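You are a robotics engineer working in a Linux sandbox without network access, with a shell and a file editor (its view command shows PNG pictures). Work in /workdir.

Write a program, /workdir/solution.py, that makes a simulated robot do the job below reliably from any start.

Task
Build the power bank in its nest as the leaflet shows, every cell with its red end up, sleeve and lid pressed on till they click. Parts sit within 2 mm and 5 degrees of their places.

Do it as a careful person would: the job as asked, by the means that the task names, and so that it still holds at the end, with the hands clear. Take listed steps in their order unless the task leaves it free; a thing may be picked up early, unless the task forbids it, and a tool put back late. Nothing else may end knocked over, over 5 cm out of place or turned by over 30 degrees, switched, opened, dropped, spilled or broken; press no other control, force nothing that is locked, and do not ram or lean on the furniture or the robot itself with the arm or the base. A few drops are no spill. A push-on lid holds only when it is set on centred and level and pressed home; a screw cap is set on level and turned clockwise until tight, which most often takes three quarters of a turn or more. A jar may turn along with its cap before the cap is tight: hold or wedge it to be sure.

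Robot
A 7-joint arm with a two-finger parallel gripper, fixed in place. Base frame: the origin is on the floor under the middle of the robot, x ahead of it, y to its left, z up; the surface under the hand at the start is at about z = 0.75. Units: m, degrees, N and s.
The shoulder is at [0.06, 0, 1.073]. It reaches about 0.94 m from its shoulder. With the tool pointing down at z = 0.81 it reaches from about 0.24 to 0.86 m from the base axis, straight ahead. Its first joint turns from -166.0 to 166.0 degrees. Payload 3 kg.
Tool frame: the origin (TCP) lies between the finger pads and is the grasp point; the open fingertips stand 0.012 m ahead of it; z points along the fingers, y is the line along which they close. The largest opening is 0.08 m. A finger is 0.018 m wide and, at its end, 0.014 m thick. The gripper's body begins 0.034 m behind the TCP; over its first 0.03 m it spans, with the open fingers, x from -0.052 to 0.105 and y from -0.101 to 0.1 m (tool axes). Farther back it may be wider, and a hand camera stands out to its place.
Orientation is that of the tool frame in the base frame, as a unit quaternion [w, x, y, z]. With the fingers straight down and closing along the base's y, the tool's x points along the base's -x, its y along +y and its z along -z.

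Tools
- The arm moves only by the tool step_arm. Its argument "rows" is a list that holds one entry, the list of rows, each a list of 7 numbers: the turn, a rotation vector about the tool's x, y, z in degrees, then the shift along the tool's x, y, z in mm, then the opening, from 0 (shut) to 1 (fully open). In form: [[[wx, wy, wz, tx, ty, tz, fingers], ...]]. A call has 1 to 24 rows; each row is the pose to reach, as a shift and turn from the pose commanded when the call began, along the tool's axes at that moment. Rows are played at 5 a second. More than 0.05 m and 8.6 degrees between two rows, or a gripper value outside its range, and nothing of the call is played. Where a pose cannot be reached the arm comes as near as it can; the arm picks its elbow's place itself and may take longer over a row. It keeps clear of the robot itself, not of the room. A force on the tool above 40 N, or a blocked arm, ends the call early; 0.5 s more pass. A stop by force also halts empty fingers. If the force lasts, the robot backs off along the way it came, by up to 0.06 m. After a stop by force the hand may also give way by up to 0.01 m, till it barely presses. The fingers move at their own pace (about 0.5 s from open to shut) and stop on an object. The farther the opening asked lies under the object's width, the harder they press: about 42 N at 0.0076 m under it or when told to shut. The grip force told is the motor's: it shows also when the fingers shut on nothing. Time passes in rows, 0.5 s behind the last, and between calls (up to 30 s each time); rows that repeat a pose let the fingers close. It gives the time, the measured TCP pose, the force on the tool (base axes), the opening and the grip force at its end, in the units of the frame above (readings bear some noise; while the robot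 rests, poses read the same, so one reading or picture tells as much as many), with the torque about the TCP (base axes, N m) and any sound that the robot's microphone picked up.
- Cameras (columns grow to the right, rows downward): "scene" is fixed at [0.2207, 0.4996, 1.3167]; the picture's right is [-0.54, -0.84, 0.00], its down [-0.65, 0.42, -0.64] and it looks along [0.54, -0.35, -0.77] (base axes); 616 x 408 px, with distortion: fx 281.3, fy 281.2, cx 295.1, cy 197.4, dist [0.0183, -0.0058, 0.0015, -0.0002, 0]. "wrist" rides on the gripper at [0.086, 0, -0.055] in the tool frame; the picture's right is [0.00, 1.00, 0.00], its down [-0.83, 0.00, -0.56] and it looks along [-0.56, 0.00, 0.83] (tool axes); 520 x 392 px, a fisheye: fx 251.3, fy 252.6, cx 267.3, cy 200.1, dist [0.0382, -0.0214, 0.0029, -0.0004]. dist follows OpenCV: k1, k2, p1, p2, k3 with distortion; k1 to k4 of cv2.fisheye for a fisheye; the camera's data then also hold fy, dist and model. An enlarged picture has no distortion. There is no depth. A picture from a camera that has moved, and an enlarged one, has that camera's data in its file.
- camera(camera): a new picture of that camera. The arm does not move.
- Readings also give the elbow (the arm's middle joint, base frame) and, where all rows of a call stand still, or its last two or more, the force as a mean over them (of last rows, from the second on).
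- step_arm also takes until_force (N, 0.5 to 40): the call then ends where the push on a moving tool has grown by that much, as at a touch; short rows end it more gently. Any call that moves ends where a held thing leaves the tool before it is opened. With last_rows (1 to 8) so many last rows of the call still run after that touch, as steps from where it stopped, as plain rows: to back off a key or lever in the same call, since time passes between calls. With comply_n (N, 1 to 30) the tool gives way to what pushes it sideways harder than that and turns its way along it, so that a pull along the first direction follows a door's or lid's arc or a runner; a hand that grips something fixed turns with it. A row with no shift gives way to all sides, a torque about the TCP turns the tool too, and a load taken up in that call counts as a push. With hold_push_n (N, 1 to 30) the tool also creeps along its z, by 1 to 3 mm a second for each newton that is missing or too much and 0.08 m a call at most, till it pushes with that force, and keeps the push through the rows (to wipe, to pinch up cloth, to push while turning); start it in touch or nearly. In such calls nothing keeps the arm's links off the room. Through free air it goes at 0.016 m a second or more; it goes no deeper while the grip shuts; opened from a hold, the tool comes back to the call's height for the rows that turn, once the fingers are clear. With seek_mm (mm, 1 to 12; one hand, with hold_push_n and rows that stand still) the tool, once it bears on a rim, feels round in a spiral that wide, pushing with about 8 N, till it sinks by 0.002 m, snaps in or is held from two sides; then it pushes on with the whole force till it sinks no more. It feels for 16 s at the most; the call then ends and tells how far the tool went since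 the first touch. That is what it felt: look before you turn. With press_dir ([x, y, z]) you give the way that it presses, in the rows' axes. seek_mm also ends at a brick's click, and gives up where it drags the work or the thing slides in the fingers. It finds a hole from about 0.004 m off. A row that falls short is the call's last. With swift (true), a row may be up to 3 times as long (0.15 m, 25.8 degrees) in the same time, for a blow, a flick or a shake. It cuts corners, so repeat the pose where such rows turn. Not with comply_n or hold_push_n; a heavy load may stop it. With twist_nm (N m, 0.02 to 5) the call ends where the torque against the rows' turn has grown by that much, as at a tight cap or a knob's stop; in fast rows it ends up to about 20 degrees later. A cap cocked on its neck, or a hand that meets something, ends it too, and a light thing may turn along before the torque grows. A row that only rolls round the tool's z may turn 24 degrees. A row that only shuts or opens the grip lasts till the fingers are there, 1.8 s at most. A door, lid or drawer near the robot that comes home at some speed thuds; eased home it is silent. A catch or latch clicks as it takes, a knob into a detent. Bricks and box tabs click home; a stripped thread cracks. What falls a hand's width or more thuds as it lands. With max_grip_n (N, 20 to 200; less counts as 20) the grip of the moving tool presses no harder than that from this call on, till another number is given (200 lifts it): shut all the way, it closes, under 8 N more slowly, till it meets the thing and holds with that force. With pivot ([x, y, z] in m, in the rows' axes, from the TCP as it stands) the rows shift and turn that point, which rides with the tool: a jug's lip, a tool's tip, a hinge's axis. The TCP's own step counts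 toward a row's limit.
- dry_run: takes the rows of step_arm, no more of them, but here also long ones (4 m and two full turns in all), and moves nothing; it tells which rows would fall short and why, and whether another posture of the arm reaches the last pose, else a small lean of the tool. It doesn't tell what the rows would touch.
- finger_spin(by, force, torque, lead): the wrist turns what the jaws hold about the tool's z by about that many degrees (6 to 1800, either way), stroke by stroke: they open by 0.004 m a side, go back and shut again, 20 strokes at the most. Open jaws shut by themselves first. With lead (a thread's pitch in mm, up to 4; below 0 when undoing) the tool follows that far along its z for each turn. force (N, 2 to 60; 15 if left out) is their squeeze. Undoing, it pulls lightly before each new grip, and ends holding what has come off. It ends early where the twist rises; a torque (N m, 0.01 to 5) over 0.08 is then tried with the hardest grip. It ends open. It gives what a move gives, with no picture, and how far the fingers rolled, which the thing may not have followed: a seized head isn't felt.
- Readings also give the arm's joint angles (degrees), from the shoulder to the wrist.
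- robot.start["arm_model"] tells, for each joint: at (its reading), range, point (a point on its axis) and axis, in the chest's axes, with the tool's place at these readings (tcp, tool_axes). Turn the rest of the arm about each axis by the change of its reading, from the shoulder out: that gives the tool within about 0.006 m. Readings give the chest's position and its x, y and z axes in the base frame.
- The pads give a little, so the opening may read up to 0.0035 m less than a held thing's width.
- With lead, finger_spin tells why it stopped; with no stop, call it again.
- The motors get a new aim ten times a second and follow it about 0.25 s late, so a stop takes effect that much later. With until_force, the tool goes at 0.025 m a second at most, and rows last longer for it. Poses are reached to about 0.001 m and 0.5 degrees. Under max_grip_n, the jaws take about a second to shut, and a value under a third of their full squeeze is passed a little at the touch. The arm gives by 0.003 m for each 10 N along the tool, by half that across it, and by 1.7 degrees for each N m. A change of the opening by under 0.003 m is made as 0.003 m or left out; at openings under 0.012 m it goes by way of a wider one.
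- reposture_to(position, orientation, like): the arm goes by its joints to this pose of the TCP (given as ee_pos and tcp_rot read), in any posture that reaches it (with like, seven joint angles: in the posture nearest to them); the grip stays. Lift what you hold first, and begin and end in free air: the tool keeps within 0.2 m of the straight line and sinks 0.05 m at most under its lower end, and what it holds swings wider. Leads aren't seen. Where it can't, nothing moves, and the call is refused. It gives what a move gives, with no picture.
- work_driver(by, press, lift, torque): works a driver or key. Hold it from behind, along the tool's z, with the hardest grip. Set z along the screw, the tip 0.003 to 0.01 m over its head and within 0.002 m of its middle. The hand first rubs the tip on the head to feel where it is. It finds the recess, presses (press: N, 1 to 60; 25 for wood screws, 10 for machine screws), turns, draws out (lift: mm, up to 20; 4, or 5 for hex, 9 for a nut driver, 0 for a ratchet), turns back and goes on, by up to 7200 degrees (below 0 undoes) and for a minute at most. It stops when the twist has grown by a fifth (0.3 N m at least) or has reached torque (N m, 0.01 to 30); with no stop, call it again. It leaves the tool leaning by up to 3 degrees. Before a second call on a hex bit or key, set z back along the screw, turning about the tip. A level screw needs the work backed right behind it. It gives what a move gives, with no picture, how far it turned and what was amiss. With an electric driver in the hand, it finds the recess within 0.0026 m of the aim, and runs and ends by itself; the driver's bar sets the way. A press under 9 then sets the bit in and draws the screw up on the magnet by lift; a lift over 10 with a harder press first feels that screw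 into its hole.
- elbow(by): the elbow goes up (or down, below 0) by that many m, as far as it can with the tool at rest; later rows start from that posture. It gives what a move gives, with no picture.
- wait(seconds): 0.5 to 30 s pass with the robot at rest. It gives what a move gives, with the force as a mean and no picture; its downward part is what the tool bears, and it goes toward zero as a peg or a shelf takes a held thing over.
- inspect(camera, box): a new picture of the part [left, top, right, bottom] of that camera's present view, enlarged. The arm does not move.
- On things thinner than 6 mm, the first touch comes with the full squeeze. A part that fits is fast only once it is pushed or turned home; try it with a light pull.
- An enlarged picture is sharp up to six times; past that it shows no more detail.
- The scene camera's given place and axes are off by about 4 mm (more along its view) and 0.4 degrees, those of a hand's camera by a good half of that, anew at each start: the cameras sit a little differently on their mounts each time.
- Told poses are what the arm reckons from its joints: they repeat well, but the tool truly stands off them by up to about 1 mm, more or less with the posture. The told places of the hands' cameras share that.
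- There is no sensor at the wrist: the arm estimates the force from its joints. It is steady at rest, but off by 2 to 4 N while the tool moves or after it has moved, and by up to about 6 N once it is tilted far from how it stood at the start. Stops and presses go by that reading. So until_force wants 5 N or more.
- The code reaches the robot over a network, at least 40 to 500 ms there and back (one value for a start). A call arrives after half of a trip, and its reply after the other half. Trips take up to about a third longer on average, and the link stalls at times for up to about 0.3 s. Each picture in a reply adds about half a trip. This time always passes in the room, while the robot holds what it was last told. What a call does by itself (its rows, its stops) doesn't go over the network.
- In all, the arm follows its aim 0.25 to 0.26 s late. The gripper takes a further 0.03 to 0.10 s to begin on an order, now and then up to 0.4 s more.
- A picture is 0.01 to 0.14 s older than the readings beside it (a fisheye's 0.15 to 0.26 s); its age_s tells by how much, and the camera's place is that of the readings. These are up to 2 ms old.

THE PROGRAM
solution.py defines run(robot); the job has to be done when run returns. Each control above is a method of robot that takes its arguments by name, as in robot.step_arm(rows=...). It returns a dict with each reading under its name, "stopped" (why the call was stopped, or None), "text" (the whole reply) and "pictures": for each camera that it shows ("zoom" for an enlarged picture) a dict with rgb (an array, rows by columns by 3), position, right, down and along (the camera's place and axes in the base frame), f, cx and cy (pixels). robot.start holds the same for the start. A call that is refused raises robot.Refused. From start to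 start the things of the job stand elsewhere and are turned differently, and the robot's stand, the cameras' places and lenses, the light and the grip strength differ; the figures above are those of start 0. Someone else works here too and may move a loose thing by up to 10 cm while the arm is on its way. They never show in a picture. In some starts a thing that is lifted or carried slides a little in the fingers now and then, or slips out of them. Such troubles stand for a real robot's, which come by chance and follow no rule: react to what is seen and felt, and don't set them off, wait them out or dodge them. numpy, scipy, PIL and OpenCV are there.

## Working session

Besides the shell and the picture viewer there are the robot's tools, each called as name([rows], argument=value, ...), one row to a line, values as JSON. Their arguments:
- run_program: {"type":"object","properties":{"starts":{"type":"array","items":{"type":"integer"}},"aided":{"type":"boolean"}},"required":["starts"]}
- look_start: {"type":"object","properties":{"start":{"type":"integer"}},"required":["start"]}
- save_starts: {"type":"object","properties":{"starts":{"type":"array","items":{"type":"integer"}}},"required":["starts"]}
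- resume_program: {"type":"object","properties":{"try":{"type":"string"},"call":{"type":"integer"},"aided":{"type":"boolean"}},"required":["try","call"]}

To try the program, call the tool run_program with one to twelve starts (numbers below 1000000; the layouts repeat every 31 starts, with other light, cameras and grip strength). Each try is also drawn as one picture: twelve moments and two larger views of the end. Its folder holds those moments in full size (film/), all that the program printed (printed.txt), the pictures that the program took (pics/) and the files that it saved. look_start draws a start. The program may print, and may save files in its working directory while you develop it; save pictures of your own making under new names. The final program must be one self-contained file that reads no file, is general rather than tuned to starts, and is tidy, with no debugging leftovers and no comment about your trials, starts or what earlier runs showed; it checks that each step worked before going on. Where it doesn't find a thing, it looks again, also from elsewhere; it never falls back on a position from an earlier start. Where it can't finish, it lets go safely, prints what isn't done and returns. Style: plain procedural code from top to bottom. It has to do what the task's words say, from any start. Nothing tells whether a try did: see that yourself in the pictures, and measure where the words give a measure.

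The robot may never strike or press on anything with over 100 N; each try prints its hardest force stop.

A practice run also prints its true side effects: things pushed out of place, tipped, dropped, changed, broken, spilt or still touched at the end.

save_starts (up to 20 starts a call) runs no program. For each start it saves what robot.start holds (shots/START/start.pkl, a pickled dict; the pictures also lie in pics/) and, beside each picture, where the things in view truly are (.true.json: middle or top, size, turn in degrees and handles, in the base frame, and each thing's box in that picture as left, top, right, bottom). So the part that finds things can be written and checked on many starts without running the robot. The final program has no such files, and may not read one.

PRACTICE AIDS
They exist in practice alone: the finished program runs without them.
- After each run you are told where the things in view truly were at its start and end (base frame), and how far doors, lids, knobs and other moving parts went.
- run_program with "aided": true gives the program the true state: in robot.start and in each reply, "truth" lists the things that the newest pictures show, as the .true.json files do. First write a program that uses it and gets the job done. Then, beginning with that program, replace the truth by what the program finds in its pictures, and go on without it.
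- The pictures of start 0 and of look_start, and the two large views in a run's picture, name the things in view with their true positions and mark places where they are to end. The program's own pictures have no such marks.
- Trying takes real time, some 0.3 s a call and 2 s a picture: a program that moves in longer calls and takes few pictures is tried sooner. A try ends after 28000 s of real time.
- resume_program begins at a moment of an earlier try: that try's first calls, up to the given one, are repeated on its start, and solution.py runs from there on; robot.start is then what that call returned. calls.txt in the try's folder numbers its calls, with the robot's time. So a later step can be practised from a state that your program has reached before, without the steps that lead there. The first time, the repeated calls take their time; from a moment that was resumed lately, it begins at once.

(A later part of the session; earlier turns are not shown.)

```bash
cd /workdir && cat src/50_look.py src/55_find.py
```

```text
# ---------------------------------------------------------------- looking with the wrist camera

def camera_now(job):
    """The wrist camera as it stands now, without a picture."""
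    return SimpleNamespace(**{**vars(job.lens), "pose": job.tool @ job.mount @ job.correction})


def look(job, points=None):
    """Takes a picture, enlarged round some points if they are given."""
    take_reading(job, job.robot.wait(seconds=0.5))
    check_hold(job)
    if points is None:
        reply = job.robot.camera(camera="wrist")
    else:
        pixels = project(camera_now(job), points)
        size = np.array(job.lens.image.shape[1::-1])
        half = np.maximum((pixels.max(0) - pixels.min(0)) / 2 + 6, 45)
        middle = np.clip((pixels.max(0) + pixels.min(0)) / 2, 30, size - 30)
        box = np.r_[np.maximum(middle - half, 0), np.minimum(middle + half, size)]
        reply = job.robot.inspect(camera="wrist", box=[int(v) for v in box])
    picture = reply["pictures"]["wrist" if points is None else "zoom"]
    job.picture_truth = reply.get("truth")  # DEV
    view = view_of(picture, job.correction)
    job.mounts.append(vector_of(inverse(job.mount) @ inverse(job.tool) @ view.told))
    view.tool = view.told @ inverse(job.mount)
    view.boxes = hand_boxes(view.tool, job.opening)
    keep_view(job, picture, view)  # DEV
    return view


def corners_of(name, pose, margin=6 * MM):
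    signs = np.array([[a, b, c] for a in (-1, 1) for b in (-1, 1) for c in (-1, 1)])
    return apply(pose, np.concatenate([middle + signs * (half + margin) for middle, half in BODIES[name]]))


def viewpoint(job, point, bearing, lean, away):
    """The tool's pose that has a point in the middle of the picture. The fingers lean toward the bearing."""
    tool = turn("z", bearing) @ turn("y", -lean) @ DOWN
    return shift(*(point - apply(tool @ job.mount, [0, 0, away]))) @ tool


def go_to_look(job, point, bearing, lean, away):
    """Takes the camera to such a viewpoint, if the arm can. Tells whether it did."""
    target = viewpoint(job, point, bearing, lean, away)
    if not hand_fits(job, target, job.opening, obstacles(job), 15 * MM) or not len(postures(job, [target])[0]):
        return False
    travel(job, target)
    return True


def calibrate(job):
    """Looks at the nest from several sides and finds both its pose and how the camera sits on the hand."""
    bearing = heading(job.nest[:3, 3] - job.shoulder)
    sightings = []
    for turned, lean, away in ((0, 0, 0.24), (-65, 0, 0.17), (10, -25, 0.17), (90, 0, 0.17), (170, 0, 0.17),
                               (110, 25, 0.18)):
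        if not go_to_look(job, apply(job.nest, [0, 0, 10 * MM]), bearing + turned, lean, away):
            continue
        view = look(job, corners_of("nest", job.nest))
        first = not sightings
        pose, support = fit_part([view], "nest", job.nest, [9, 9, 4, 0, 0, 3] if first else [5, 5, 3, 0, 0, 1],
                                 loose=np.array([0, 0, 0, 0.6, 0.6, 0]))
        note("nest", pose, support)  # DEV
        if support > 0.6:
            sightings.append((view, project(view, corners_of("nest", pose, 0))))
            if first:
                job.nest = shift(*pose[:3, 3]) @ turn("z", heading(pose[:3, 0]))
    if len(sightings) < 3:
        raise Trouble("the nest was not seen well enough")

    def misfit(x, height):
        nest = shift(*x[6:9]) @ job.nest @ turn("z", x[9])
        misses = [x[:3] / (6 * MM), x[3:6] / 0.012, [(nest[2, 3] - height) / (0.05 * MM)]]
        for view, pixels in sightings:
            view.pose = view.told @ step_of(x[:6])
            misses.append((project(view, corners_of("nest", nest, 0)) - pixels).ravel() / np.sqrt(len(pixels)))
        return np.concatenate(misses)

    x = least_squares(misfit, np.zeros(10), x_scale="jac", args=(touch_rim(job, bearing),)).x
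    job.correction = step_of(x[:6])
    job.nest = shift(*x[6:9]) @ job.nest @ turn("z", x[9])
    job.mount = job.mount @ step_of(np.mean(job.mounts, 0))
    job.bench = job.nest @ turn("z", -90)
    print("calib", x[:3] * 1e3, np.degrees(x[3:6]), job.nest[:3, 3], np.std(misfit(x, job.nest[2, 3])[7:]) * 8)  # DEV


def touch_rim(job, bearing):
    """Sets the fingertips lightly on the foot's rim and gives the height of the bench."""
    over = min((job.nest @ turn("z", flip) @ shift(z=RIM + 12 * MM) @ DOWN for flip in (0, 180)),
               key=lambda pose: abs((heading(-pose[:3, 0]) - bearing - 45 + 180) % 360 - 180))
    job.fingers = 38 * MM
    travel(job, raised(over, 30 * MM), [over])
    move(job, raised(over, 7 * MM), 10 * MM)
    if not move(job, raised(over, -9 * MM), 0.8 * MM, guard=6):
        raise Trouble("the foot's rim was not felt")
    height = job.tool[2, 3] - 12 * MM - RIM
    move(job, raised(over, 40 * MM), 15 * MM)
    return height


# ---------------------------------------------------------------- finding things

ON_ITS_FACE = turn("z", 90) @ turn("x", 90)
ON_ITS_SIDE = ON_ITS_FACE @ turn("z", 90)
# The ways a part may rest: its attitude, the height of what it rests on, and the length, width
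# and height of the face that it then shows from above, in mm.
RESTS = {"plate": [(np.eye(4), 11, 69, 47, 1.5), (np.eye(4), 0, 69, 47, 1.5)],
         "spacer": [(np.eye(4), 0, 69, 47, 20)],
         "cell": [(ON_ITS_FACE, 3.8, 65, 18.4, 9.2), (ON_ITS_FACE, 0, 65, 18.4, 9.2)],
         "cap": [(np.eye(4), 0, 69, 47, 12)],
         "board": [(np.eye(4), 0, 56, 36, 1.2)],
         "sleeve": [(ON_ITS_FACE, 0, 72, 73, 53), (np.eye(4), 0, 75, 53, 72), (ON_ITS_SIDE, 0, 72, 51, 75)],
         "lid": [(np.eye(4), 0, 75, 53, 11)]}


def resting_pose(name, attitude):
    """The pose of a part that rests in this attitude on the origin."""
    points = apply(attitude, points_of(name))
    low, high = points.min(0), points.max(0)
    return shift(*-(low + high)[:2] / 2, -(low[2] if name != "cell" else -CELL_RADIUS)) @ attitude


def laid_flat(view, frame, xs, ys):
    """The picture's colours on a grid in the frame's plane, and where they show."""
    points = apply(frame, np.stack([*np.meshgrid(xs, ys), np.zeros((len(ys), len(xs)))], -1))
    pixels = project(view, points)
    blocked = hidden(points.reshape(-1, 3), view.pose[:3, 3], view.boxes, 3 * MM).reshape(len(ys), len(xs))
    return colours_at(view, pixels), in_picture(view, pixels) & ~blocked


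def tint(name, colours, white):
    """How much colours look like those of a part, from 0 to 1; glare makes them pale."""
    red, green, blue = np.moveaxis(np.log((colours + 8) / (white + 8)), -1, 0)
    dark = -(red + green + blue) / 3
    if name == "plate":
        likeness = np.minimum(green - red, green - blue + 0.08) / 0.12
    elif name == "cap":
        likeness = np.minimum(red - green + np.minimum(blue - green, 0), red - blue) / 0.22
    elif name == "cell":
        likeness = np.minimum(red - green + 0.05, blue - green) / 0.2
    elif name == "spacer":
        likeness = np.minimum((dark - 0.2) / 0.5, 2 - np.abs(blue - red) / 0.2)
    elif name == "sleeve":
        likeness = np.minimum(2 - (np.abs(red - green) + np.abs(blue - green)) / 0.12, (1.4 - dark) / 0.5)
    else:
        likeness = np.minimum(np.minimum(blue - green, blue - red) / 0.1, (dark + 0.1) / 0.2)
    return np.clip(likeness, 0, 1).astype(np.float32)


def stencil(rectangles, angle, grid):
    """A filter that averages over some rectangles (x, y, length, width), turned by an angle."""
    reach = int(max(np.hypot(abs(x) + length / 2, abs(y) + width / 2) for x, y, length, width in rectangles) / grid) + 2
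    line = np.arange(-reach, reach + 1) * grid
    spots = np.stack(np.meshgrid(line, line), -1) @ turn("z", angle)[:2, :2]
    cover = sum(np.prod(np.clip((np.array([length, width]) / 2 - np.abs(spots - [x, y])) / grid + 0.5, 0, 1), -1)
                for x, y, length, width in rectangles)
    return (cover / cover.sum()).astype(np.float32)


def averaged(image, rectangles, angle, grid):
    return cv2.filter2D(image, -1, stencil(rectangles, angle, grid), borderType=cv2.BORDER_CONSTANT)


def bench_in(job, views):
    """Where the row of cells puts the bench frame, and how clearly the row shows."""
    grid, level = 4 * MM, job.bench[2, 3]
    xs, ys = np.arange(-0.6, 1.1, grid), np.arange(-1.0, 1.0, grid)
    purple, seen = 0, 1e-3
    for view in views:
        colours, shown = laid_flat(view, shift(z=level + 15 * MM), xs, ys)
        white = np.median(view.image[view.image.min(2) >= np.percentile(view.image.min(2), 70)], 0)
        purple, seen = purple + shown * tint("cell", colours, white), seen + shown.astype(np.float32)
    middle = np.mean(RACK_SLOTS, 0)
    cells = [(0, y - middle[1], 45 * MM, 14 * MM) for _, y in RACK_SLOTS]
    gaps = [(0, RACK_PITCH * i, 45 * MM, 8 * MM) for i in range(-3, 4)]
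    best = (0.0, job.bench)
    for angle in range(0, 180, 3):
        score = averaged(purple / seen, cells, angle, grid) - averaged(purple / seen, gaps, angle, grid)
        row, column = np.unravel_index(score.argmax(), score.shape)
        if score[row, column] > best[0]:
            rack = shift(xs[column], ys[row], level) @ turn("z", angle)
            facing = 0 if rack[:3, 0] @ (rack[:3, 3] - job.shoulder) > 0 else 180
            best = score[row, column], rack @ turn("z", facing) @ shift(*-middle)
    return best


def rectangles_in(job, views, name, face, area, count):
    """The likeliest places on the bench of a level face (length, width, height) with a part's colour."""
    grid, (length, width, height) = 2 * MM, face
    xs, ys = (np.arange(low - 0.05, high + 0.05, grid) for low, high in area)
    slopes, colour, seen = [], 0, 1e-3
    for view in views:
        colours, shown = laid_flat(view, job.bench @ shift(z=height), xs, ys)
        soft = cv2.GaussianBlur(np.sqrt(colours + 8), (0, 0), 0.8)
        gx, gy = (cv2.Sobel(soft, -1, *order, scale=1 / 8) for order in ((1, 0), (0, 1)))
        slopes.append([np.sum(a * b, -1) * shown for a, b in ((gx, gx), (gx, gy), (gy, gy))])
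        colour, seen = np.maximum(colour, shown * tint(name, colours, view.white)), seen + shown.astype(np.float32)

    def edges_across(angle):
        c, s = np.cos(np.radians(angle)), np.sin(np.radians(angle))
        total = 0
        for xx, xy, yy in slopes:
            across = c * c * xx + 2 * c * s * xy + s * s * yy
            strength = np.sqrt(np.maximum(0, 3 * across - 2 * (xx + yy)))
            total = total + strength / (strength + 0.25)
        return (total / np.maximum(seen, 1)).astype(np.float32)

    angles, scores = np.arange(0, 180, 6), []
    edges = [edges_across(angle) for angle in angles]
    for i, angle in enumerate(angles):
        ends = averaged(edges[i], [(side * length / 2, 0, 3 * MM, 0.9 * width) for side in (-1, 1)], angle, grid)
        sides = averaged(edges[i - 15], [(0, side * width / 2, 0.9 * length, 3 * MM) for side in (-1, 1)], angle, grid)
        inside = averaged(colour, [(0, 0, length - 6 * MM, width - 6 * MM)], angle, grid)
        scores.append(np.sqrt(np.maximum(ends * sides, 0)) * (0.3 + inside))
    score, which = np.max(scores, 0)[25:-25, 25:-25], np.argmax(scores, 0)[25:-25, 25:-25]
    x, y = np.meshgrid(xs[25:-25], ys[25:-25])
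    if name != "nest":
        score[(np.abs(x) < 0.04) & (np.abs(y) < 0.05)] = 0
    found = []
    while len(found) < count and score.max() > 0.08:
        at = np.unravel_index(score.argmax(), score.shape)
        found.append(job.bench @ shift(x[at], y[at]) @ turn("z", angles[which[at]]))
        score[np.hypot(x - x[at], y - y[at]) < 0.4 * width + 5 * MM] = 0
    return found


def colour_match(views, name, pose):
    """How much the top of a part has its colour, in the picture where it shows best."""
    points = apply(pose, points_of(name))
    middle = apply(pose, BODIES[name][0][0])
    points = middle + (points[points[:, 2] >= middle[2]] - middle) * [0.8, 0.8, 1]
    matches = [0.0]
    for view in views:
        pixels = project(view, points)
        shown = in_picture(view, pixels) & ~hidden(points, view.pose[:3, 3], view.boxes)
        if shown.mean() > 0.5:
            matches.append(tint(name, colours_at(view, pixels)[shown], view.white).mean())
    return max(matches)


def weighed(views, name, pose, spread):
    """Fits a part in each picture by itself. Gives the part with the mean of the better fits and a score."""
    fits = [fit_part([view], name, pose, spread) for view in views
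            if in_picture(view, project(view, pose[:3, 3])) and not hidden(pose[None, :3, 3], view.pose[:3, 3], view.boxes)[0]]
    fits = sorted(fits, key=lambda fit: -fit[1])[:2] or [(pose, 0.0)]
    good = [vector_of(inverse(pose) @ fitted) for fitted, support in fits if support >= fits[0][1] - 0.1]
    part = part_of(name, pose @ step_of(np.mean(good, 0)))
    part.score = np.mean([support for _, support in fits]) * min(1, 0.45 + colour_match(views, name, part.pose))
    return part


def red_end_up(views, pose):
    """The pose of a cell, end for end if need be, so that its z points to the red end."""
    redness = 0
    for view in views:
        points = apply(pose, [[0, 0, z * MM] for z in (2, 4, 6, 59, 61, 63)])
        points = points + CELL_RADIUS * unit(np.cross(pose[:3, 2], np.cross(view.pose[:3, 3] - points, pose[:3, 2])))
        pixels = project(view, points)
        if in_picture(view, pixels).all() and not hidden(points, view.pose[:3, 3], view.boxes).any():
            red, _, blue = np.log(colours_at(view, pixels) + 8).T
            redness += (red - blue) @ [-1, -1, -1, 1, 1, 1]
    return pose if redness > 0 else pose @ shift(z=CELL_LENGTH) @ turn("y", 180)


def parts_in(job, views, names):
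    """Finds the loose parts of these names in pictures of the bench."""
    candidates = []
    for name in set(names):
        for attitude, base, length, width, height in RESTS[name]:
            face, count = np.array([length, width, base + height]) * MM, names.count(name) + 2
            for place in rectangles_in(job, views, name, face, ((-0.22, 0.19), (-0.39, 0.44)), count):
                for way in (0, 90) if abs(length - width) < 5 else (0,):
                    pose = place @ turn("z", way) @ shift(z=base * MM) @ resting_pose(name, attitude)
                    candidates.append(weighed(views, name, pose, [3.5, 3.5, 0.7, 0, 0, 4]))
    parts = []
    for part in sorted(candidates, key=lambda part: -part.score):
        wanted = names.count(part.name) > sum(other.name == part.name for other in parts)
        taken = [box for other in parts for box in boxes_of(other.name, other.pose)]
        core = (apply(part.pose, points_of(part.name)) - middle_of(part)) * 0.7 + middle_of(part)
        if wanted and part.score > 0.45 and gap_to(core, taken).min() > 0:
            if part.name == "cell":
                part.pose = red_end_up(views, part.pose)
            parts.append(part)
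    job.candidates = candidates  # DEV
    return parts


def with_white(job, view):
    """Notes the colour of the bare bench in a view."""
    colours, shown = laid_flat(view, job.bench, np.arange(-0.2, 0.18, 0.01), np.arange(-0.25, 0.25, 0.01))
    view.white = np.median(colours[shown], 0) if shown.any() else np.full(3, 180, np.float32)
    return view


def lettering_lean(view, pose):
    """Above 0 if the two lines of lettering on a lying sleeve stand upright along its z, the shorter over
    the longer; below 0 if they stand on their heads; 0 if they can't be read."""
    side = 1 if pose[2, 1] > 0 else -1
    face = pose @ shift(0, side * 26.5 * MM, 36 * MM) @ turn("x", 90)
    colours, shown = laid_flat(view, face, np.arange(-31, 31, 0.25) * MM, np.arange(-16, 16, 0.25) * MM)
    grey = cv2.GaussianBlur(colours.mean(-1), (0, 0), 1)
    ink = 1 - grey / ndimage.grey_closing(grey, 15)
    ink = ink > max(0.04, 0.35 * np.percentile(ink, 98))
    lower, upper = (np.nonzero(half)[1] for half in np.split(ink, 2))
    if not shown.all() or min(len(lower), len(upper)) < 400 or ink[:16].sum() + ink[-16:].sum() > 0.1 * ink.sum():
        return 0
    longer = np.ptp(np.percentile(lower, [2, 98])) / np.ptp(np.percentile(upper, [2, 98])) - 1
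    print("lettering", round(longer, 2), len(lower), len(upper))  # DEV
    return longer if 0.07 < abs(longer) < 0.35 else 0


def study_sleeve(job, part):
    """Looks closely at a sleeve that lies on its face, to tell its open ends from its sides
    and its top from its bottom."""
    middle = middle_of(part)
    outward = heading(middle - job.shoulder)
    ways = [shift(*middle) @ turn("z", way) @ shift(*-middle) @ part.pose for way in (0, 90)]
    diagonals = heading(part.pose[:3, 2]) + np.array([45, 135, 225, 315])
    supports = np.zeros(2)
    for bearing in sorted(diagonals, key=lambda bearing: abs((bearing - outward - 20 + 180) % 360 - 180))[:3]:
        if not go_to_look(job, middle, bearing, 5, 0.25):
            continue
        view = look(job, corners_of("sleeve", part.pose, 10 * MM))
        view = seen_past(view, in_the_way(job, view, part))
        fits = [fit_part([view], "sleeve", pose, [4, 4, 0.7, 0, 0, 4]) for pose in ways]
        supports += [support for _, support in fits]
        note("sleeve?", fits[0][0], fits[0][1]); note("sleeve?", fits[1][0], fits[1][1])  # DEV
        part.pose = fits[supports.argmax()][0]
        for pose, _ in fits:
            lean = lettering_lean(view, pose)
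            if lean:
                part.pose = pose if lean > 0 else pose @ shift(z=72 * MM) @ turn("y", 180)
                return


def overview(job, attempt):
    """Pictures of the whole bench from three sides; from a little elsewhere at each attempt."""
    set_fingers(job, FULL_OPENING)
    stack = [(job.nest @ shift(z=part.pose[2, 3] - job.nest[2, 3] + 10 * MM), np.array([36, 25, 45]) * MM)
             for part in job.built[-1:]]
    views, swerve = [], (0, 25, -25)[attempt % 3]
    for y, bearing, away in ((-0.1, -75, 0.36), (0.02, 15, 0.4), (0.15, 85, 0.36)):
        point = apply(job.bench, [-0.02, y, 0])
        if go_to_look(job, point, heading(job.bench[:3, 0]) + bearing + swerve, -10, away):
            views.append(with_white(job, seen_past(look(job), stack)))
    if not views:
        raise Trouble("the arm can't get to where it would see the bench")
    return views


def look_round(job):
    """Gives pictures of the surroundings, more of them each time."""
    pictures = job.robot.start["pictures"]
    fixed, first = view_of(pictures["scene"]), view_of(pictures["wrist"])
    first.boxes = hand_boxes(job.tool, job.opening)
    yield [fixed, first]
    yield [first]
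    yield [fixed]
    for bearing in (0, 50, -50, 100):
        goal = shift(*job.shoulder[:2], job.bench[2, 3] + 0.33) @ turn("z", bearing) @ shift(0.5) @ DOWN
        swing(job, goal, postures(job, [goal])[0][0])
        yield [look(job)]


def find_nest(job):
    """Finds the bench by its row of cells and then the nest on it. Gives pictures of the bench."""
    for attempt, views in enumerate(look_round(job)):
        clearness, bench = bench_in(job, views)
        print("bench", round(clearness, 2), bench[:2, 3], round(heading(bench[:3, 0])))  # DEV
        if clearness < 0.3:
            continue
        job.bench, job.nest = bench, bench @ turn("z", 90)
        views = overview(job, attempt)
        places = rectangles_in(job, views, "nest", np.array([75, 53, 17]) * MM, ((-0.05, 0.05), (-0.05, 0.05)), 3)
        nests = [weighed(views, "nest", place, [4, 4, 1, 0, 0, 4]) for place in places]
        nest = max(nests, key=lambda nest: nest.score, default=None)
        if nest and nest.score > 0.45:
            flip = 0 if nest.pose[:3, 0] @ job.nest[:3, 0] > 0 else 180
            job.nest = shift(*nest.pose[:2, 3], bench[2, 3]) @ turn("z", heading(nest.pose[:3, 0]) + flip)
            job.bench = job.nest @ turn("z", -90)
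            note("nest", job.nest, nest.score)  # DEV
            return views
    raise Trouble("the nest was not found")


def survey(job, views):
    """Takes stock of the loose parts. Those that lie as before stay as they were known."""
    known, parts = job.loose, parts_in(job, views, STEPS[len(job.built):])
    for part in parts:
        part.new = True
        for old in known:
            if old.name == part.name and np.linalg.norm(middle_of(old) - middle_of(part)) < 5 * MM:
                part.moves, part.new = old.moves, False
                if part.name == "sleeve":
                    part.pose = old.pose
    job.loose = parts
    print("survey", [(p.name, round(p.score, 2)) for p in parts])  # DEV
    for part in parts:
        if part.name == "sleeve" and part.new and abs(part.pose[2, 1]) > 0.9:
            study_sleeve(job, part)
    compare(job)  # DEV
```

```bash
cd /workdir && cat src/60_plan.py
```

```text
# ---------------------------------------------------------------- choosing grasps and places

RACK_PITCH = 34 * MM
RACK_SLOTS = [(-0.14, 0.04 + RACK_PITCH * i) for i in range(6)]
RACK_HEIGHT = 3.8 * MM
PLATE_REST = (-0.025, 0.165)
FIXTURES = [
    (shift(0.2, 0, -0.05), np.array([0.43, 1.0, 0.05])),                            # the bench
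    (shift(-0.14, 0.125, 0.002), np.array([0.04, 0.105, 0.002])),                   # the cell rack
    (shift(*PLATE_REST, 0.0015), np.array([0.03, 0.03, 0.0015])),                   # the plate's rest
    (shift(*PLATE_REST, 0.005), np.array([0.017, 0.027, 0.005])),
    (shift(0.19) @ turn("y", 35) @ shift(0.1, 0, 0.16), np.array([0.1, 1.0, 0.18])),  # the leaflets
    (shift(0, -0.6, 0.04), np.array([0.2, 0.205, 0.04])),                           # other work, right and left
    (shift(0, 0.6, 0.021), np.array([0.2, 0.215, 0.021])),
]
# What the fingers close on, in mm: its length, width and top, and how far down they take it to seat
# it and to shift it about.
HANDLES = {"plate": (69, 47, 1.5, 3.6, 3.6), "spacer": (69, 47, 20, 9.5, 14), "cap": (69, 47, 12, 9, 10.3),
           "board": (42, 14, 16.6, 9.5, 12.5), "sleeve": (75, 53, 72, 15, 15), "lid": (75, 53, 11, 5.3, 9.3)}


def obstacles(job, without=()):
    boxes = [(job.bench @ pose, half) for pose, half in FIXTURES] + boxes_of("nest", job.nest)
    for part in job.built + job.loose:
        if not any(part is other for other in without):
            boxes += boxes_of(part.name, part.pose)
    return boxes


def hand_fits(job, tool, opening, boxes, room=0.7 * MM):
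    return (gap_to(apply(tool, finger_points(opening)), boxes).min() > room
            and gap_to(apply(tool, PALM_POINTS), boxes).min() > room + 5 * MM)


def is_upright(pose):
    return pose[2, 2] > 0.9


def grasp_of(pose, width, cost):
    return SimpleNamespace(pose=pose, width=width, cost=cost, opening=min(width + 9 * MM, FULL_OPENING))


def grasps_from_above(length, width, tips, leans, offsets, cost=0.0):
    """Grasps across the width of a level frame, with the fingers' lowest point at a given height."""
    grasps = []
    for flip in (0, 180):
        for lean in leans:
            angle = np.radians(abs(lean))
            height = tips + (7.5 * np.cos(angle) + 4.5 * np.sin(angle) + 4.5) * MM
            for offset in np.array(offsets) * (length / 2 - 10 * MM):
                pose = turn("z", flip) @ shift(offset, 0, height) @ turn("y", -lean) @ DOWN
                grasps.append(grasp_of(pose, width, cost + abs(lean) / 8 + abs(offset) / (10 * MM)))
    return grasps


def turned(grasps, frame):
    return [SimpleNamespace(**{**vars(grasp), "pose": frame @ grasp.pose}) for grasp in grasps]


def upright_grasps(name, seating):
    length, width, top, seat_depth, shift_depth = np.array(HANDLES[name]) * MM
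    tips = top - (seat_depth if seating else shift_depth)
    leans, offsets = ((0, -10, 10), (0, 0.4, -0.4)) if seating else ((0, -15, 15, -25, -33, -42), (0, 0.5, 1, -0.6))
    grasps = grasps_from_above(length, width, tips, leans, offsets)
    if not (seating and name == "sleeve"):
        grasps += turned(grasps_from_above(width, length, tips, leans, offsets, 2.5), turn("z", 90))
    return grasps


def lying_grasps(name):
    """Grasps from above on a cell or the sleeve that lies with its y, or the sleeve's x, up."""
    level = pose_of(rotation=[[0, 1, 0], [0, 0, 1], [1, 0, 0]])
    if name == "cell":
        across = grasps_from_above(CELL_LENGTH, 2 * CELL_RADIUS, -5 * MM, (0, -15, 15, -30), (0, 0.6, -0.6), 1)
        by_the_ends = grasps_from_above(26 * MM, CELL_LENGTH, -6 * MM, (0, -15, 15, -30), (0, 1, -1))
        return turned(across + turned(by_the_ends, turn("z", 90)), shift(z=CELL_LENGTH / 2) @ level)
    grasps = []
    for roll, width, height in ((0, 75, 53), (180, 75, 53), (90, 53, 75), (-90, 53, 75)):
        flat = grasps_from_above(72 * MM, width * MM, (height / 2 - 20) * MM, (0, -15, 15, -30), (0, 0.6, -0.6))
        grasps += turned(flat, turn("z", roll) @ shift(z=36 * MM) @ level)
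    return grasps


def upending_grasps(name):
    """Grasps on the top end with the hand at 45 degrees, so that it leans as much with the part
    lying as with the part standing."""
    leaning = turn("z", -90) @ turn("y", -45) @ DOWN
    if name == "cell":
        return [grasp_of(shift(0, 6.2 * MM, CELL_LENGTH + 1.5 * MM) @ leaning, 2 * CELL_RADIUS, 0)]
    return [grasp_of(turn("z", roll) @ shift(0, (height / 2 - 11) * MM, 64 * MM) @ leaning, width * MM, 0)
            for roll, width, height in ((0, 75, 53), (180, 75, 53), (90, 53, 75), (-90, 53, 75))]


def seating_grasps(name):
    return upending_grasps(name) if name == "cell" else upright_grasps(name, True)


def backed(tool, by):
    return tool @ shift(z=-by)


def withdrawn(tool):
    return raised(backed(tool, 20 * MM), 30 * MM)


def pick_cost(job, pose, grasp, boxes):
    tool = pose @ grasp.pose
    if tool[2, 2] > -0.6 or abs(tool[2, 1]) > 0.3 or not within_reach(job, tool):
        return np.inf
    if not all(hand_fits(job, backed(tool, by), grasp.opening, boxes) for by in (0, 20 * MM, 60 * MM)):
        return np.inf
    costs = postures(job, [backed(tool, 65 * MM), tool, raised(tool, 30 * MM)])[1]
    return grasp.cost + costs.min(initial=np.inf)


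def place_cost(job, pose, grasp, boxes):
    tool = pose @ grasp.pose
    if not within_reach(job, tool) or not hand_fits(job, tool, grasp.width + 4 * MM, boxes, 0.3 * MM):
        return np.inf
    return postures(job, [raised(tool, 70 * MM), tool, withdrawn(tool)])[1].min(initial=np.inf)


def cheapest(options, cost_of, enough=8):
    """The cheapest of (lower bound, option) pairs, found without costing them all; None if none will do."""
    best, best_cost, found = None, np.inf, 0
    for bound, option in sorted(options, key=lambda pair: pair[0]):
        if bound >= best_cost or found >= enough:
            break
        cost = cost_of(option)
        found += np.isfinite(cost)
        if cost < best_cost:
            best, best_cost = option, cost
    return best, best_cost


def best_move(job, part, grasps, places, without=(), then=None):
    """The grasp and the place, out of (cost, pose) pairs, that suit each other and the arm best.
    then(pose) adds what the next step would cost from a place."""
    boxes = obstacles(job, [part, *without])
    chosen, later = {}, {}

    def cost_of_place(index, grasp):
        bound, pose = places[index]
        cost = bound + place_cost(job, pose, grasp, boxes)
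        if then and np.isfinite(cost):
            if index not in later:
                later[index] = then(pose)
            cost += later[index]
        return cost

    def cost_of_grasp(grasp):
        cost = pick_cost(job, part.pose, grasp, boxes)
        if not np.isfinite(cost):
            return cost
        options = [(bound, index) for index, (bound, _) in enumerate(places)]
        chosen[id(grasp)], more = cheapest(options, lambda index: cost_of_place(index, grasp), 24 if not then else 6)
        return cost + more

    grasp, cost = cheapest([(grasp.cost, grasp) for grasp in grasps], cost_of_grasp, 4)
    return grasp and SimpleNamespace(part=part, grasp=grasp, place=places[chosen[id(grasp)]][1], cost=cost, seats=False)


def next_pick_cost(job, part, grasps, without):
    """What taking the part with one of these grasps would cost, as a function of where it is put."""
    boxes = obstacles(job, [part, *without])
    return lambda pose: cheapest([(g.cost, g) for g in grasps], lambda g: pick_cost(job, pose, g, boxes), 2)[1]


def free_places(job, part, attitude, bearings, radius, away_from=None):
    """Poses on the bare bench, with their costs: the roomier, the nearer to where the part is and the nearer
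    to a radius from the shoulder, the cheaper. The attitude is turned to these bearings from the shoulder's line."""
    points = apply(attitude, points_of(part.name))
    attitude = shift(*-points.mean(0)[:2], -points[:, 2].min()) @ attitude
    spots = apply(job.bench, [[x, y, 0] for x in np.arange(-0.16, 0.13, 0.02) for y in np.arange(-0.3, 0.31, 0.02)])
    boxes = obstacles(job, [part])[1:]
    room = gap_to(spots + 5 * MM * UP, boxes)
    costs = (np.maximum(0, np.abs(np.linalg.norm((spots - job.shoulder)[:, :2], axis=1) - radius) - 0.05) / 0.04
             + np.maximum(0, 0.08 - room) / 0.02 + np.linalg.norm(spots - middle_of(part), axis=1) / 0.15
             + np.maximum(0, 0.16 - np.linalg.norm(spots - job.nest[:3, 3], axis=1)) / 0.03)
    if away_from:
        room[np.linalg.norm(spots - middle_of(away_from), axis=1) < 0.17] = 0
    places, taken = [], []
    for i in np.argsort(costs):
        if room[i] > 0.045 and len(taken) < 14 and all(np.linalg.norm(spots[i] - spot) > 0.035 for spot in taken):
            taken.append(spots[i])
            for bearing, cost in bearings:
                pose = shift(*spots[i]) @ turn("z", heading(spots[i] - job.shoulder) + bearing) @ attitude
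                if gap_to(apply(pose, points_of(part.name)), boxes).min() > 10 * MM:
                    places.append((costs[i] + cost, pose))
    return places


def free_slots(job, cell):
    """The empty slots of the rack, as poses of a cell that lies there either way round
    with its red end standing out of the row."""
    places = []
    for x, y in RACK_SLOTS:
        middle = job.bench @ shift(x, y, RACK_HEIGHT + CELL_RADIUS)
        cost = np.linalg.norm(middle_of(cell) - middle[:3, 3]) / 0.1
        for way in (90, -90):
            for out in (16, 20):
                pose = middle @ turn("z", way) @ turn("x", 90) @ shift(z=out * MM - CELL_LENGTH / 2)
                if gap_to(apply(pose, points_of("cell")), loose_boxes(job, cell)).min(initial=1) > 5 * MM:
                    places.append((cost + out / 20, pose))
    return places


def loose_boxes(job, without=None):
    return [box for part in job.loose if part is not without for box in boxes_of(part.name, part.pose)]


def attitude_of(pose):
    """How a part rests, with its heading taken out: that of its x when upright, else that of its z."""
    return turn("z", -heading(pose[:3, 0] if is_upright(pose) else pose[:3, 2])) @ pose_of(rotation=pose[:3, :3])


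def handier_move(job, part, without=(), away_from=None):
    """A move that brings a part nearer to being seated: turned round, stood up or fetched nearer."""
    name = part.name
    seatable = next_pick_cost(job, part, seating_grasps(name), without)
    if name == "cell":
        grasps = upending_grasps(name) if abs(part.pose[2, 2]) > 0.5 else lying_grasps(name)
        return best_move(job, part, grasps, free_slots(job, part), without, seatable)
    standing = free_places(job, part, np.eye(4), [(bearing, 0) for bearing in range(0, 360, 30)], 0.63, away_from)
    if name != "sleeve" or is_upright(part.pose):
        return best_move(job, part, upright_grasps(name, False), standing, without, seatable)
    move = best_move(job, part, upending_grasps(name), standing, without, seatable)
    if move and (move.cost < 14 or part.moves):
        return move
    toward_robot = [(180 + off, abs(abs(off) - 30) / 30) for off in (-50, -30, 0, 30, 50)]
    lying = free_places(job, part, attitude_of(part.pose), toward_robot, 0.70, away_from)
    upendable = next_pick_cost(job, part, upending_grasps(name), without)
    return best_move(job, part, lying_grasps(name), lying, without, upendable) or move


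def plan_for(job, part, seats, without=()):
    """The next move on the way from where a part is to its seat; its field seats tells if it is the last."""
    direct = best_move(job, part, seating_grasps(part.name), seats, without)
    if direct and (direct.cost < 12 or part.moves):
        detour = None
    else:
        detour = handier_move(job, part, without)
    if direct and not detour:
        direct.seats = True
    return detour or direct


def next_move(job, name, seats):
    """The next move toward seating a part of this name; if need be, that of another part which is in the way."""
    parts = sorted((part for part in job.loose if part.name == name),
                   key=lambda part: (-part.moves, apply(inverse(job.bench), middle_of(part))[1]))
    if not parts:
        raise Trouble(f"no {name} is to be seen")
    for part in parts:
        move = plan_for(job, part, seats)
        if move:
            return move
    part = parts[0]
    for other in sorted(job.loose, key=lambda other: np.linalg.norm(middle_of(other) - middle_of(part))):
        near = np.linalg.norm(middle_of(other) - middle_of(part)) < 0.17
        if other.name != name and near and plan_for(job, part, seats, [other]):
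            move = handier_move(job, other, away_from=part)
            if move:
                return move
    raise Trouble(f"there is no way to take the {name}")
```

```bash
cd /workdir && cat src/70_handle.py src/80_job.py; cat dev/mock.py dev/lib.py dev/views.py dev/resume.py
```

```text
# ---------------------------------------------------------------- taking and putting

def in_the_way(job, view, without=None):
    """The boxes of all parts but one, for working out what a picture can't show."""
    boxes = [box for part in job.built + job.loose if part is not without for box in boxes_of(part.name, part.pose)]
    return boxes + (boxes_of(job.held.name, view.tool @ job.held.pose) if job.held else [])


def measure(job, view, part, spread):
    """Fits a loose part anew, or raises Trouble if it isn't there."""
    view = seen_past(view, in_the_way(job, view, part))
    pose, support = fit_part([view], part.name, part.pose, spread)
    note(part.name, pose, support, part.pose)  # DEV
    if support < 0.6 or (part.name == "cell" and not red_end_matches(view, pose)):
        raise Trouble(f"the {part.name} is not where it was")
    part.pose = pose


def measure_held(job, view):
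    """Finds how the held part sits between the fingers."""
    held = job.held
    for spread in ([2.5, 0.6, 2.5, 0.5, 4, 0.6], [9, 1, 9, 1, 14, 1]):
        pose, support = fit_part([view], held.name, view.tool @ held.pose, spread, view.tool @ shift(z=6 * MM),
                                 np.array([0, 0, 0, 0.3, 0, 0.3]))
        note("held " + held.name, inverse(view.tool) @ pose, support, held.pose)  # DEV
        if support > 0.65:
            held.pose = inverse(view.tool) @ pose
            return
    raise Trouble(f"the {held.name} can't be made out in the hand")


def look_at_held(job):
    measure_held(job, look(job, corners_of(job.held.name, job.tool @ job.held.pose, 10 * MM)))


def pick(job, part, grasp):
    """Goes to a part, measures it from near by, takes it and lifts it clear."""
    tool = part.pose @ grasp.pose
    set_fingers(job, grasp.opening)
    travel(job, backed(tool, 55 * MM), [tool, raised(tool, 30 * MM)])
    for spread in ([7, 7, 1.5, 0, 0, 7], [2, 2, 0.6, 0, 0, 2]):
        before = part.pose
        measure(job, look(job, corners_of(part.name, part.pose, 12 * MM)), part, spread)
        tool = part.pose @ grasp.pose
        move(job, backed(tool, 28 * MM), 12 * MM, rest=1)
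        if np.abs(corners_of(part.name, before) - corners_of(part.name, part.pose)).max() < 2.5 * MM:
            break
    move_exactly(job, backed(tool, 24 * MM), 0.9 * MM)
    if move(job, job.aim @ shift(z=24 * MM), 2.5 * MM, guard=7, rest=1) and distance(job.tool, tool) > 2 * MM:
        move(job, backed(job.aim, 30 * MM), 10 * MM)
        raise Trouble(f"the fingers met something on the way to the {part.name}")
    move_exactly(job, tool, 0.7 * MM)
    set_fingers(job, 0)
    if abs(job.opening - grasp.width + MM) > 2.5 * MM:
        set_fingers(job, grasp.opening)
        move(job, backed(job.aim, 30 * MM), 10 * MM)
        raise Trouble(f"the {part.name} was not gripped")
    job.loose = [other for other in job.loose if other is not part]
    job.held = SimpleNamespace(name=part.name, pose=inverse(job.tool) @ part.pose, width=job.opening)
    move(job, raised(job.aim, 30 * MM), 6 * MM)


def let_go(job, spare=6 * MM):
    """Opens the fingers a little and draws them back."""
    width, job.held = job.held.width, None
    set_fingers(job, width + spare)
    away = withdrawn(job.aim)
    move(job, backed(job.aim, 20 * MM), 5 * MM)
    move(job, away, 15 * MM)


def tool_for(job, place):
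    return place @ inverse(job.held.pose)


def put_down(job, place):
    """Sets the held part on the bench or in the rack and gives it as a loose part."""
    part = part_of(job.held.name, place)
    travel(job, raised(tool_for(job, place), 30 * MM), [tool_for(job, place), withdrawn(tool_for(job, place))])
    look_at_held(job)
    move_exactly(job, raised(tool_for(job, place), 22 * MM), 0.9 * MM)
    if move(job, raised(job.aim, -18 * MM), 3 * MM, guard=7):
        move(job, raised(job.aim, 30 * MM), 10 * MM)
        raise Trouble(f"something lies where the {part.name} was to be put")
    move(job, raised(job.aim, -7 * MM), 0.8 * MM, guard=5)
    let_go(job)
    job.loose.append(part)
    return part


def release_height(job, seat):
    """How far above its seat the held part has to be let go for the fingers to stay clear."""
    boxes = obstacles(job)
    for height in np.arange(0, 30, 0.25) * MM:
        tool = raised(tool_for(job, seat), height)
        if all(gap_to(apply(tool, finger_points(job.held.width + spare)), boxes).min() > 0.7 * MM
               for spare in (0, 3 * MM, 6 * MM)):
            break
    return height


def look_at_nest(job):
    """A picture of the nest and of all that is in or over it."""
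    parts = [part_of("nest", job.nest)] + job.built
    if job.held:
        parts.append(part_of(job.held.name, job.tool @ job.held.pose))
    points = np.concatenate([corners_of(part.name, part.pose, 3 * MM) for part in parts])
    return look(job, points[in_picture(job.lens, project(camera_now(job), points))])


def arm_error(job, views):
    """The motion from where the nest is to where it seems to be in the arm's present posture."""
    views = [seen_past(view, in_the_way(job, view)) for view in views]
    motion, support = fit_parts(views, [part_of("nest", job.nest)], [1.3, 1.3, 1.3, 0, 0, 0.3])
    note("arm error", motion @ job.nest, support, job.nest)  # DEV
    return motion if support > 0.6 and distance(motion @ job.nest, job.nest) < 2.5 * MM else np.eye(4)


def insert(job, seat, entry, views):
    """Lowers the held part onto its seat, which it begins to enter so far above it. Where it lands on a rim,
    it is lifted and tried a little to the side."""
    for dx, dy in np.array([(0, 0), (0, 0), (1, 0), (-1, 0), (0, 1), (0, -1), (1, 1), (-1, -1), (1, -1), (-1, 1)]) * 1.3 * MM:
        move(job, raised(tool_for(job, seat), entry + 7 * MM), 12 * MM)
        look_at_held(job)
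        views = views[-1:] + [look_at_nest(job)] if dx == dy == 0 else views
        aim = arm_error(job, views) @ seat @ shift(dx, dy)
        height = release_height(job, seat)
        start = max(entry, height) + 2 * MM
        move_exactly(job, raised(tool_for(job, aim), start))
        end = height or -1.5 * MM
        touched = move(job, raised(job.aim, max(end - start, -12 * MM)), 1.2 * MM, guard=7, rest=1)
        if not touched and end - start < -12 * MM:
            touched = move(job, raised(job.aim, end - start + 12 * MM), 2 * MM, guard=7, rest=1)
        left = (job.tool @ job.held.pose)[2, 3] - aim[2, 3]
        print(f"insert {job.held.name} release {height*1e3:.1f} left {left*1e3:.1f} touched {touched}", job.reply["contact_force"], (inverse(aim) @ job.tool @ job.held.pose)[:2, 3] * 1e3)  # DEV
        if not touched or left < max(height + 1.5 * MM, entry - 3.5 * MM):
            return
    raise Trouble(f"the {job.held.name} does not go in")


def press_home(job, part):
    """Presses on a part's top with the fingertips, harder and harder, till it clicks. Tells whether it did."""
    top = part.pose @ shift(z=(HANDLES[part.name][2] + 12) * MM)
    over = min((top @ turn("z", flip) @ DOWN for flip in (0, 180)),
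               key=lambda pose: angle_between(pose[:3, 0], job.tool[:3, 0]))
    set_fingers(job, 34 * MM)
    travel(job, raised(over, 20 * MM), [over])
    move(job, raised(over, 6 * MM), 7 * MM)
    unloaded, job.clicks = job.reply["contact_force"][2], 0
    move(job, raised(over, -8 * MM), 1 * MM, guard=6)
    for _ in range(14):
        push = job.reply["contact_force"][2] - unloaded
        print("press", round(push, 1), round((job.tool[2, 3] - over[2, 3]) * 1e3, 1), job.reply["text"][-150:] if job.clicks else "")  # DEV
        if job.clicks or push > 34:
            break
        move(job, raised(job.aim, -1.3 * MM), rest=1)
    move(job, raised(over, 45 * MM), 10 * MM)
    return job.clicks > 0


# ---------------------------------------------------------------- the job

BENCH_HEIGHT = 0.75
STEPS = ["plate", "spacer"] + ["cell"] * 6 + ["cap", "board", "sleeve", "lid"]
# Per part, in mm over the bench: its underside when seated, and when it begins to enter.
LEVELS = {"plate": (9, 18), "spacer": (10.9, 18), "cell": (10.9, 30.9), "cap": (68, 75.9), "board": (77.6, 80.2),
          "sleeve": (19, 80.2), "lid": (85.5, 94.6)}
CARRIERS = {"cap": "spacer", "board": "cap", "sleeve": "cap", "lid": "sleeve"}


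def built(job, name):
    return [part for part in job.built if part.name == name]


def seat_of(job, name):
    """Where the next part belongs, going by the part that takes it."""
    pose = built(job, CARRIERS[name])[0].pose if name in CARRIERS else job.nest
    if name == "cell":
        x, y = HOLES[len(built(job, "cell"))]
        pose = built(job, "spacer")[0].pose @ shift(x * MM, y * MM)
    return shift(*pose[:2, 3], job.bench[2, 3] + LEVELS[name][0] * MM) @ turn("z", heading(pose[:3, 0]))


def seat_choices(job, name):
    seat = raised(seat_of(job, name), {"cell": 14 * MM, "plate": 12 * MM}.get(name, 0))
    return [(0, seat @ turn("z", way)) for way in range(0, 360, 20 if name == "cell" else 180)]


def fetch(job, name):
    """Gets a part into the hand so that it can be seated, first putting it handier if need be.
    Gives the seat, turned as suits the grasp."""
    for _ in range(6):
        plan = next_move(job, name, seat_choices(job, name))
        print("move", plan.part.name, plan.seats, round(plan.cost, 1), round(plan.grasp.cost, 1), round(plan.grasp.width * 1e3), (inverse(job.bench) @ plan.place)[:3, 3])  # DEV
        pick(job, plan.part, plan.grasp)
        if plan.seats:
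            return shift(*seat_of(job, name)[:3, 3]) @ pose_of(rotation=plan.place[:3, :3])
        put_down(job, plan.place).moves = plan.part.moves + 1
    raise Trouble(f"the {name} could not be put handy")


def check_seated(job, name, seat):
    """Looks at a part that was let go over its seat and gives it as it sits."""
    view = look_at_nest(job)
    error = arm_error(job, [seen_past(view, boxes_of(name, seat))])
    view = seen_past(view, in_the_way(job, view) + boxes_of("nest", job.nest))
    pose, support = fit_part([view], name, error @ seat, [2, 2, 4, 1.5, 1.5, 2])
    pose = inverse(error) @ pose
    note("seated " + name, pose, support, seat)  # DEV
    return part_of(name, pose if support > 0.6 else seat)


def set_in_place(job, name):
    seat = fetch(job, name)
    entry = (LEVELS[name][1] - LEVELS[name][0]) * MM
    tool = tool_for(job, seat)
    top = max(corners_of(part.name, part.pose, 0)[:, 2].max() for part in [part_of("nest", job.nest)] + job.built)
    over = raised(tool, top - seat[2, 3] + 12 * MM)
    if name == "cell":
        travel(job, over, [raised(tool, 14 * MM), withdrawn(raised(tool, 14 * MM))])
        look_at_held(job)
        views = []
    else:
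        travel(job, shift(*45 * MM * unit(tool[:3, 0] * [1, 1, 0])) @ over, [over, raised(tool, entry)])
        views = [look_at_nest(job)]
        measure_held(job, views[0])
    move(job, raised(tool_for(job, seat), top - seat[2, 3] + 12 * MM), 15 * MM)
    insert(job, seat, entry, views)
    let_go(job)
    part = check_seated(job, name, seat)
    if name in ("sleeve", "lid"):
        print("clicked", press_home(job, part))  # DEV
        part = check_seated(job, name, seat)
    job.built.append(part)


def run(robot):
    job = SimpleNamespace(robot=robot, held=None, loose=[], built=[], mounts=[], correction=np.eye(4), clicks=0)
    take_reading(job, robot.start)
    if RESUME: vars(job).update(pickle.loads(RESUME))  # DEV
    else:  # DEV
      job.arm, job.chest = robot.start["arm_model"], np.array(robot.start["chest position"])
      job.aim, job.fingers = job.tool, FULL_OPENING
      job.shoulder = job.chest + job.arm["point"][0]
      job.lens = view_of(robot.start["pictures"]["wrist"])
      job.mount = inverse(job.tool) @ job.lens.told
      job.bench = job.nest = shift(z=BENCH_HEIGHT)
      survey(job, find_nest(job))
      if ONLY_SURVEY: return  # DEV
      calibrate(job)
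    for name in STEPS[len(job.built):]:
        for attempt in range(3):
            checkpoint(job, name)  # DEV
            try:
                set_in_place(job, name)
                break
            except Trouble as trouble:
                print("TROUBLE", trouble)
                if job.held:
                    return
                survey(job, overview(job, attempt))
        else:
            return
# kinematics-only run of the planner on the saved layouts
import sys,os,time,json
os.environ['OMP_NUM_THREADS']='1';os.environ['OPENBLAS_NUM_THREADS']='1'
import glob,pickle,numpy as np
from kin import layout
G={}
for f in sorted(glob.glob('/workdir/src/*.py')):
    exec(compile(''.join(l if not l.rstrip().endswith('# DEV') else '\n' for l in open(f)),f,'exec'),G) if '80_job' not in f else exec(compile(open(f).read().split('def run(')[0].replace('print(','(lambda *a:0)('),f,'exec'),G)
globals().update({k:v for k,v in G.items() if not k.startswith('__')})
def truth_pose(t):
    n = {'battery cell': 'cell'}.get(t['name'], t['name'].split()[-1])
    P = shift(*t['centre']) @ turn('z', t['yaw'])
    if t['tilt'] > 45: P = P @ turn('x', 90)
    return part_of(n, P @ shift(z=-t['size'][2] / 2))
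def setup(s,seed=0):
    st=pickle.load(open(f'/workdir/shots/{s}/start.pkl','rb'));L=layout(s);rng=np.random.default_rng(s+100*seed)
    job=SimpleNamespace(held=None,built=[],clicks=0,arm=st['arm_model'],chest=np.array(st['chest position']),log=[],hi=0)
    take_reading(job,st);job.aim=job.tool;job.fingers=.08;job.shoulder=job.chest+job.arm['point'][0]
    job.lens=view_of(st['pictures']['wrist']);job.mount=inverse(job.tool)@job.lens.told;job.correction=np.eye(4)
    job.bench=shift(*L['nest'][:2],.75)@turn('z',L['yaw']);job.nest=job.bench@turn('z',90)
    job.loose=[truth_pose(L[n]) for n in ('spacer','cap','board','sleeve','lid')]+[part_of('plate',job.nest@shift(.165,.025,.011))]
    job.loose+=[part_of('cell',job.bench@shift(x,y,.013)@turn('z',rng.choice([90,-90]))@turn('x',90)@shift(z=-.0325)) for x,y in RACK_SLOTS]
    return job
def m_move(job,goal,*a,**k):
    way=vector_of(inverse(job.aim)@goal)
    for t in np.linspace(0,1,4)[1:]:
        q,ok=solve_joints(job,job.aim@step_of(way*t),job.joints[None],14);job.joints=q[0]
    if not ok[0]: job.log.append('SHORT')
    job.aim=job.tool=goal
    if job.held: job.hi=max(job.hi,apply(job.tool@job.held.pose,points_of(job.held.name))[:,2].min()-.75)
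    return False
def m_swing(job,goal,joints): job.aim=job.tool=goal;job.joints=joints;m_move(job,goal)
def m_fingers(job,o): job.fingers=o;job.opening=o if o>0 else job.want
op=G['pick']
def m_pick(job,part,grasp):
    job.want=grasp.width-MM;job.hi=0;job.log.append(f"{part.name[:3]}{'' if grasp.cost<1 else '~%.0f'%grasp.cost}");op(job,part,grasp)
def m_insert(job,seat,entry,views):
    h=release_height(job,seat);m_move(job,raised(tool_for(job,seat),entry+.007));m_move(job,raised(tool_for(job,seat),h));job.log[-1]+=f'>{h*1e3:.0f}^{job.hi*100:.0f}'
def m_press(job,part):
    job.reply={'contact_force':[0,0,0]};opress(job,part);return True
opress=G['press_home'];nop=lambda *a,**k:None
G.update(move=m_move,move_exactly=m_move,swing=m_swing,set_fingers=m_fingers,pick=m_pick,insert=m_insert,look=nop,measure=nop,measure_held=nop,look_at_nest=nop,check_seated=lambda job,n,s:part_of(n,s),press_home=m_press)
if __name__=='__main__':
  for s in map(int,sys.argv[1:]):
    job=setup(s);t=time.time()
    try:
        for n in STEPS: G['set_in_place'](job,n)
    except Trouble as e: job.log.append(f'FAIL {n}: {e}')
    print(s,f'{time.time()-t:.0f}s',' '.join(job.log),flush=True)
import glob,pickle,sys,os
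import numpy as np,cv2
np.set_printoptions(precision=2,suppress=True,linewidth=200)
for _f in sorted(glob.glob('/workdir/src/*.py')): exec(compile(open(_f).read(),_f,'exec'))
del print
sys.path.insert(0,'/workdir/dev')
from mont import mont
def draw(view,items,up=1):
    im=np.clip(255*(view.image[...,::-1]/255.)**0.8,0,255).astype(np.uint8).copy()
    if up!=1: im=cv2.resize(im,None,fx=up,fy=up,interpolation=cv2.INTER_CUBIC)
    for name,pose in items:
        p=edge_profiles(view,name,pose,pose,0.001)
        if p is None: continue
        for u in project(view,p.points)[:,[1,3]].reshape(-1,2): cv2.circle(im,tuple(int(v) for v in ((u+.5)*up-.5)*16),10,(0,255,255),-1,cv2.LINE_AA,4)
    return im
def load(f):
    d=pickle.load(open(f,'rb'));d['pic']['rgb']=cv2.imdecode(d['pic']['rgb'],1)[...,::-1];st=SimpleNamespace(**d['state'])
    v=view_of(d['pic'],st.correction);v.tool=v.told@inverse(st.mount);v.boxes=hand_boxes(v.tool,st.opening);st.truth=d['truth'];st.clock=d['clock']
    return v,st
# views.py RUN cols size n n n...  -> pics/a.png with the model state *before* the fit drawn if n ends with +
from lib import *
run=glob.glob(f'/workdir/runs/{sys.argv[1]}*')[0];ims=[]
for a in sys.argv[4:]:
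    v,st=load(f"{run}/v{int(a.rstrip('+')):03d}.pkl")
    items=[(p.name,p.pose) for p in st.loose+st.built]+([(st.held.name,v.tool@st.held.pose)] if st.held else [])
    im=draw(v,items if a.endswith('+') else []);cv2.putText(im,a,(5,20),0,.7,(0,255,0),2);ims.append(im)
mont(ims,'/workdir/pics/a.png',int(sys.argv[2]),int(sys.argv[3]))
# resume.py RUN clock : embeds the checkpoint in solution.py and prints the call number
import sys,glob,zlib,subprocess
run=glob.glob(f'/workdir/runs/{sys.argv[1]}*')[0];t=float(sys.argv[2])
subprocess.run(['/workdir/dev/build.sh'])
blob=zlib.compress(open(f'{run}/c{t:06.1f}.pkl','rb').read())
s=open('/workdir/solution.py').read().replace('RESUME = None',f'import zlib; RESUME = zlib.decompress({blob!r})')
open('/workdir/solution.py','w').write(s)
print(run,[l.strip() for l in open(run+'/calls.txt') if l[0].isdigit() and abs(float(l.split()[1])-t)<0.06])
```

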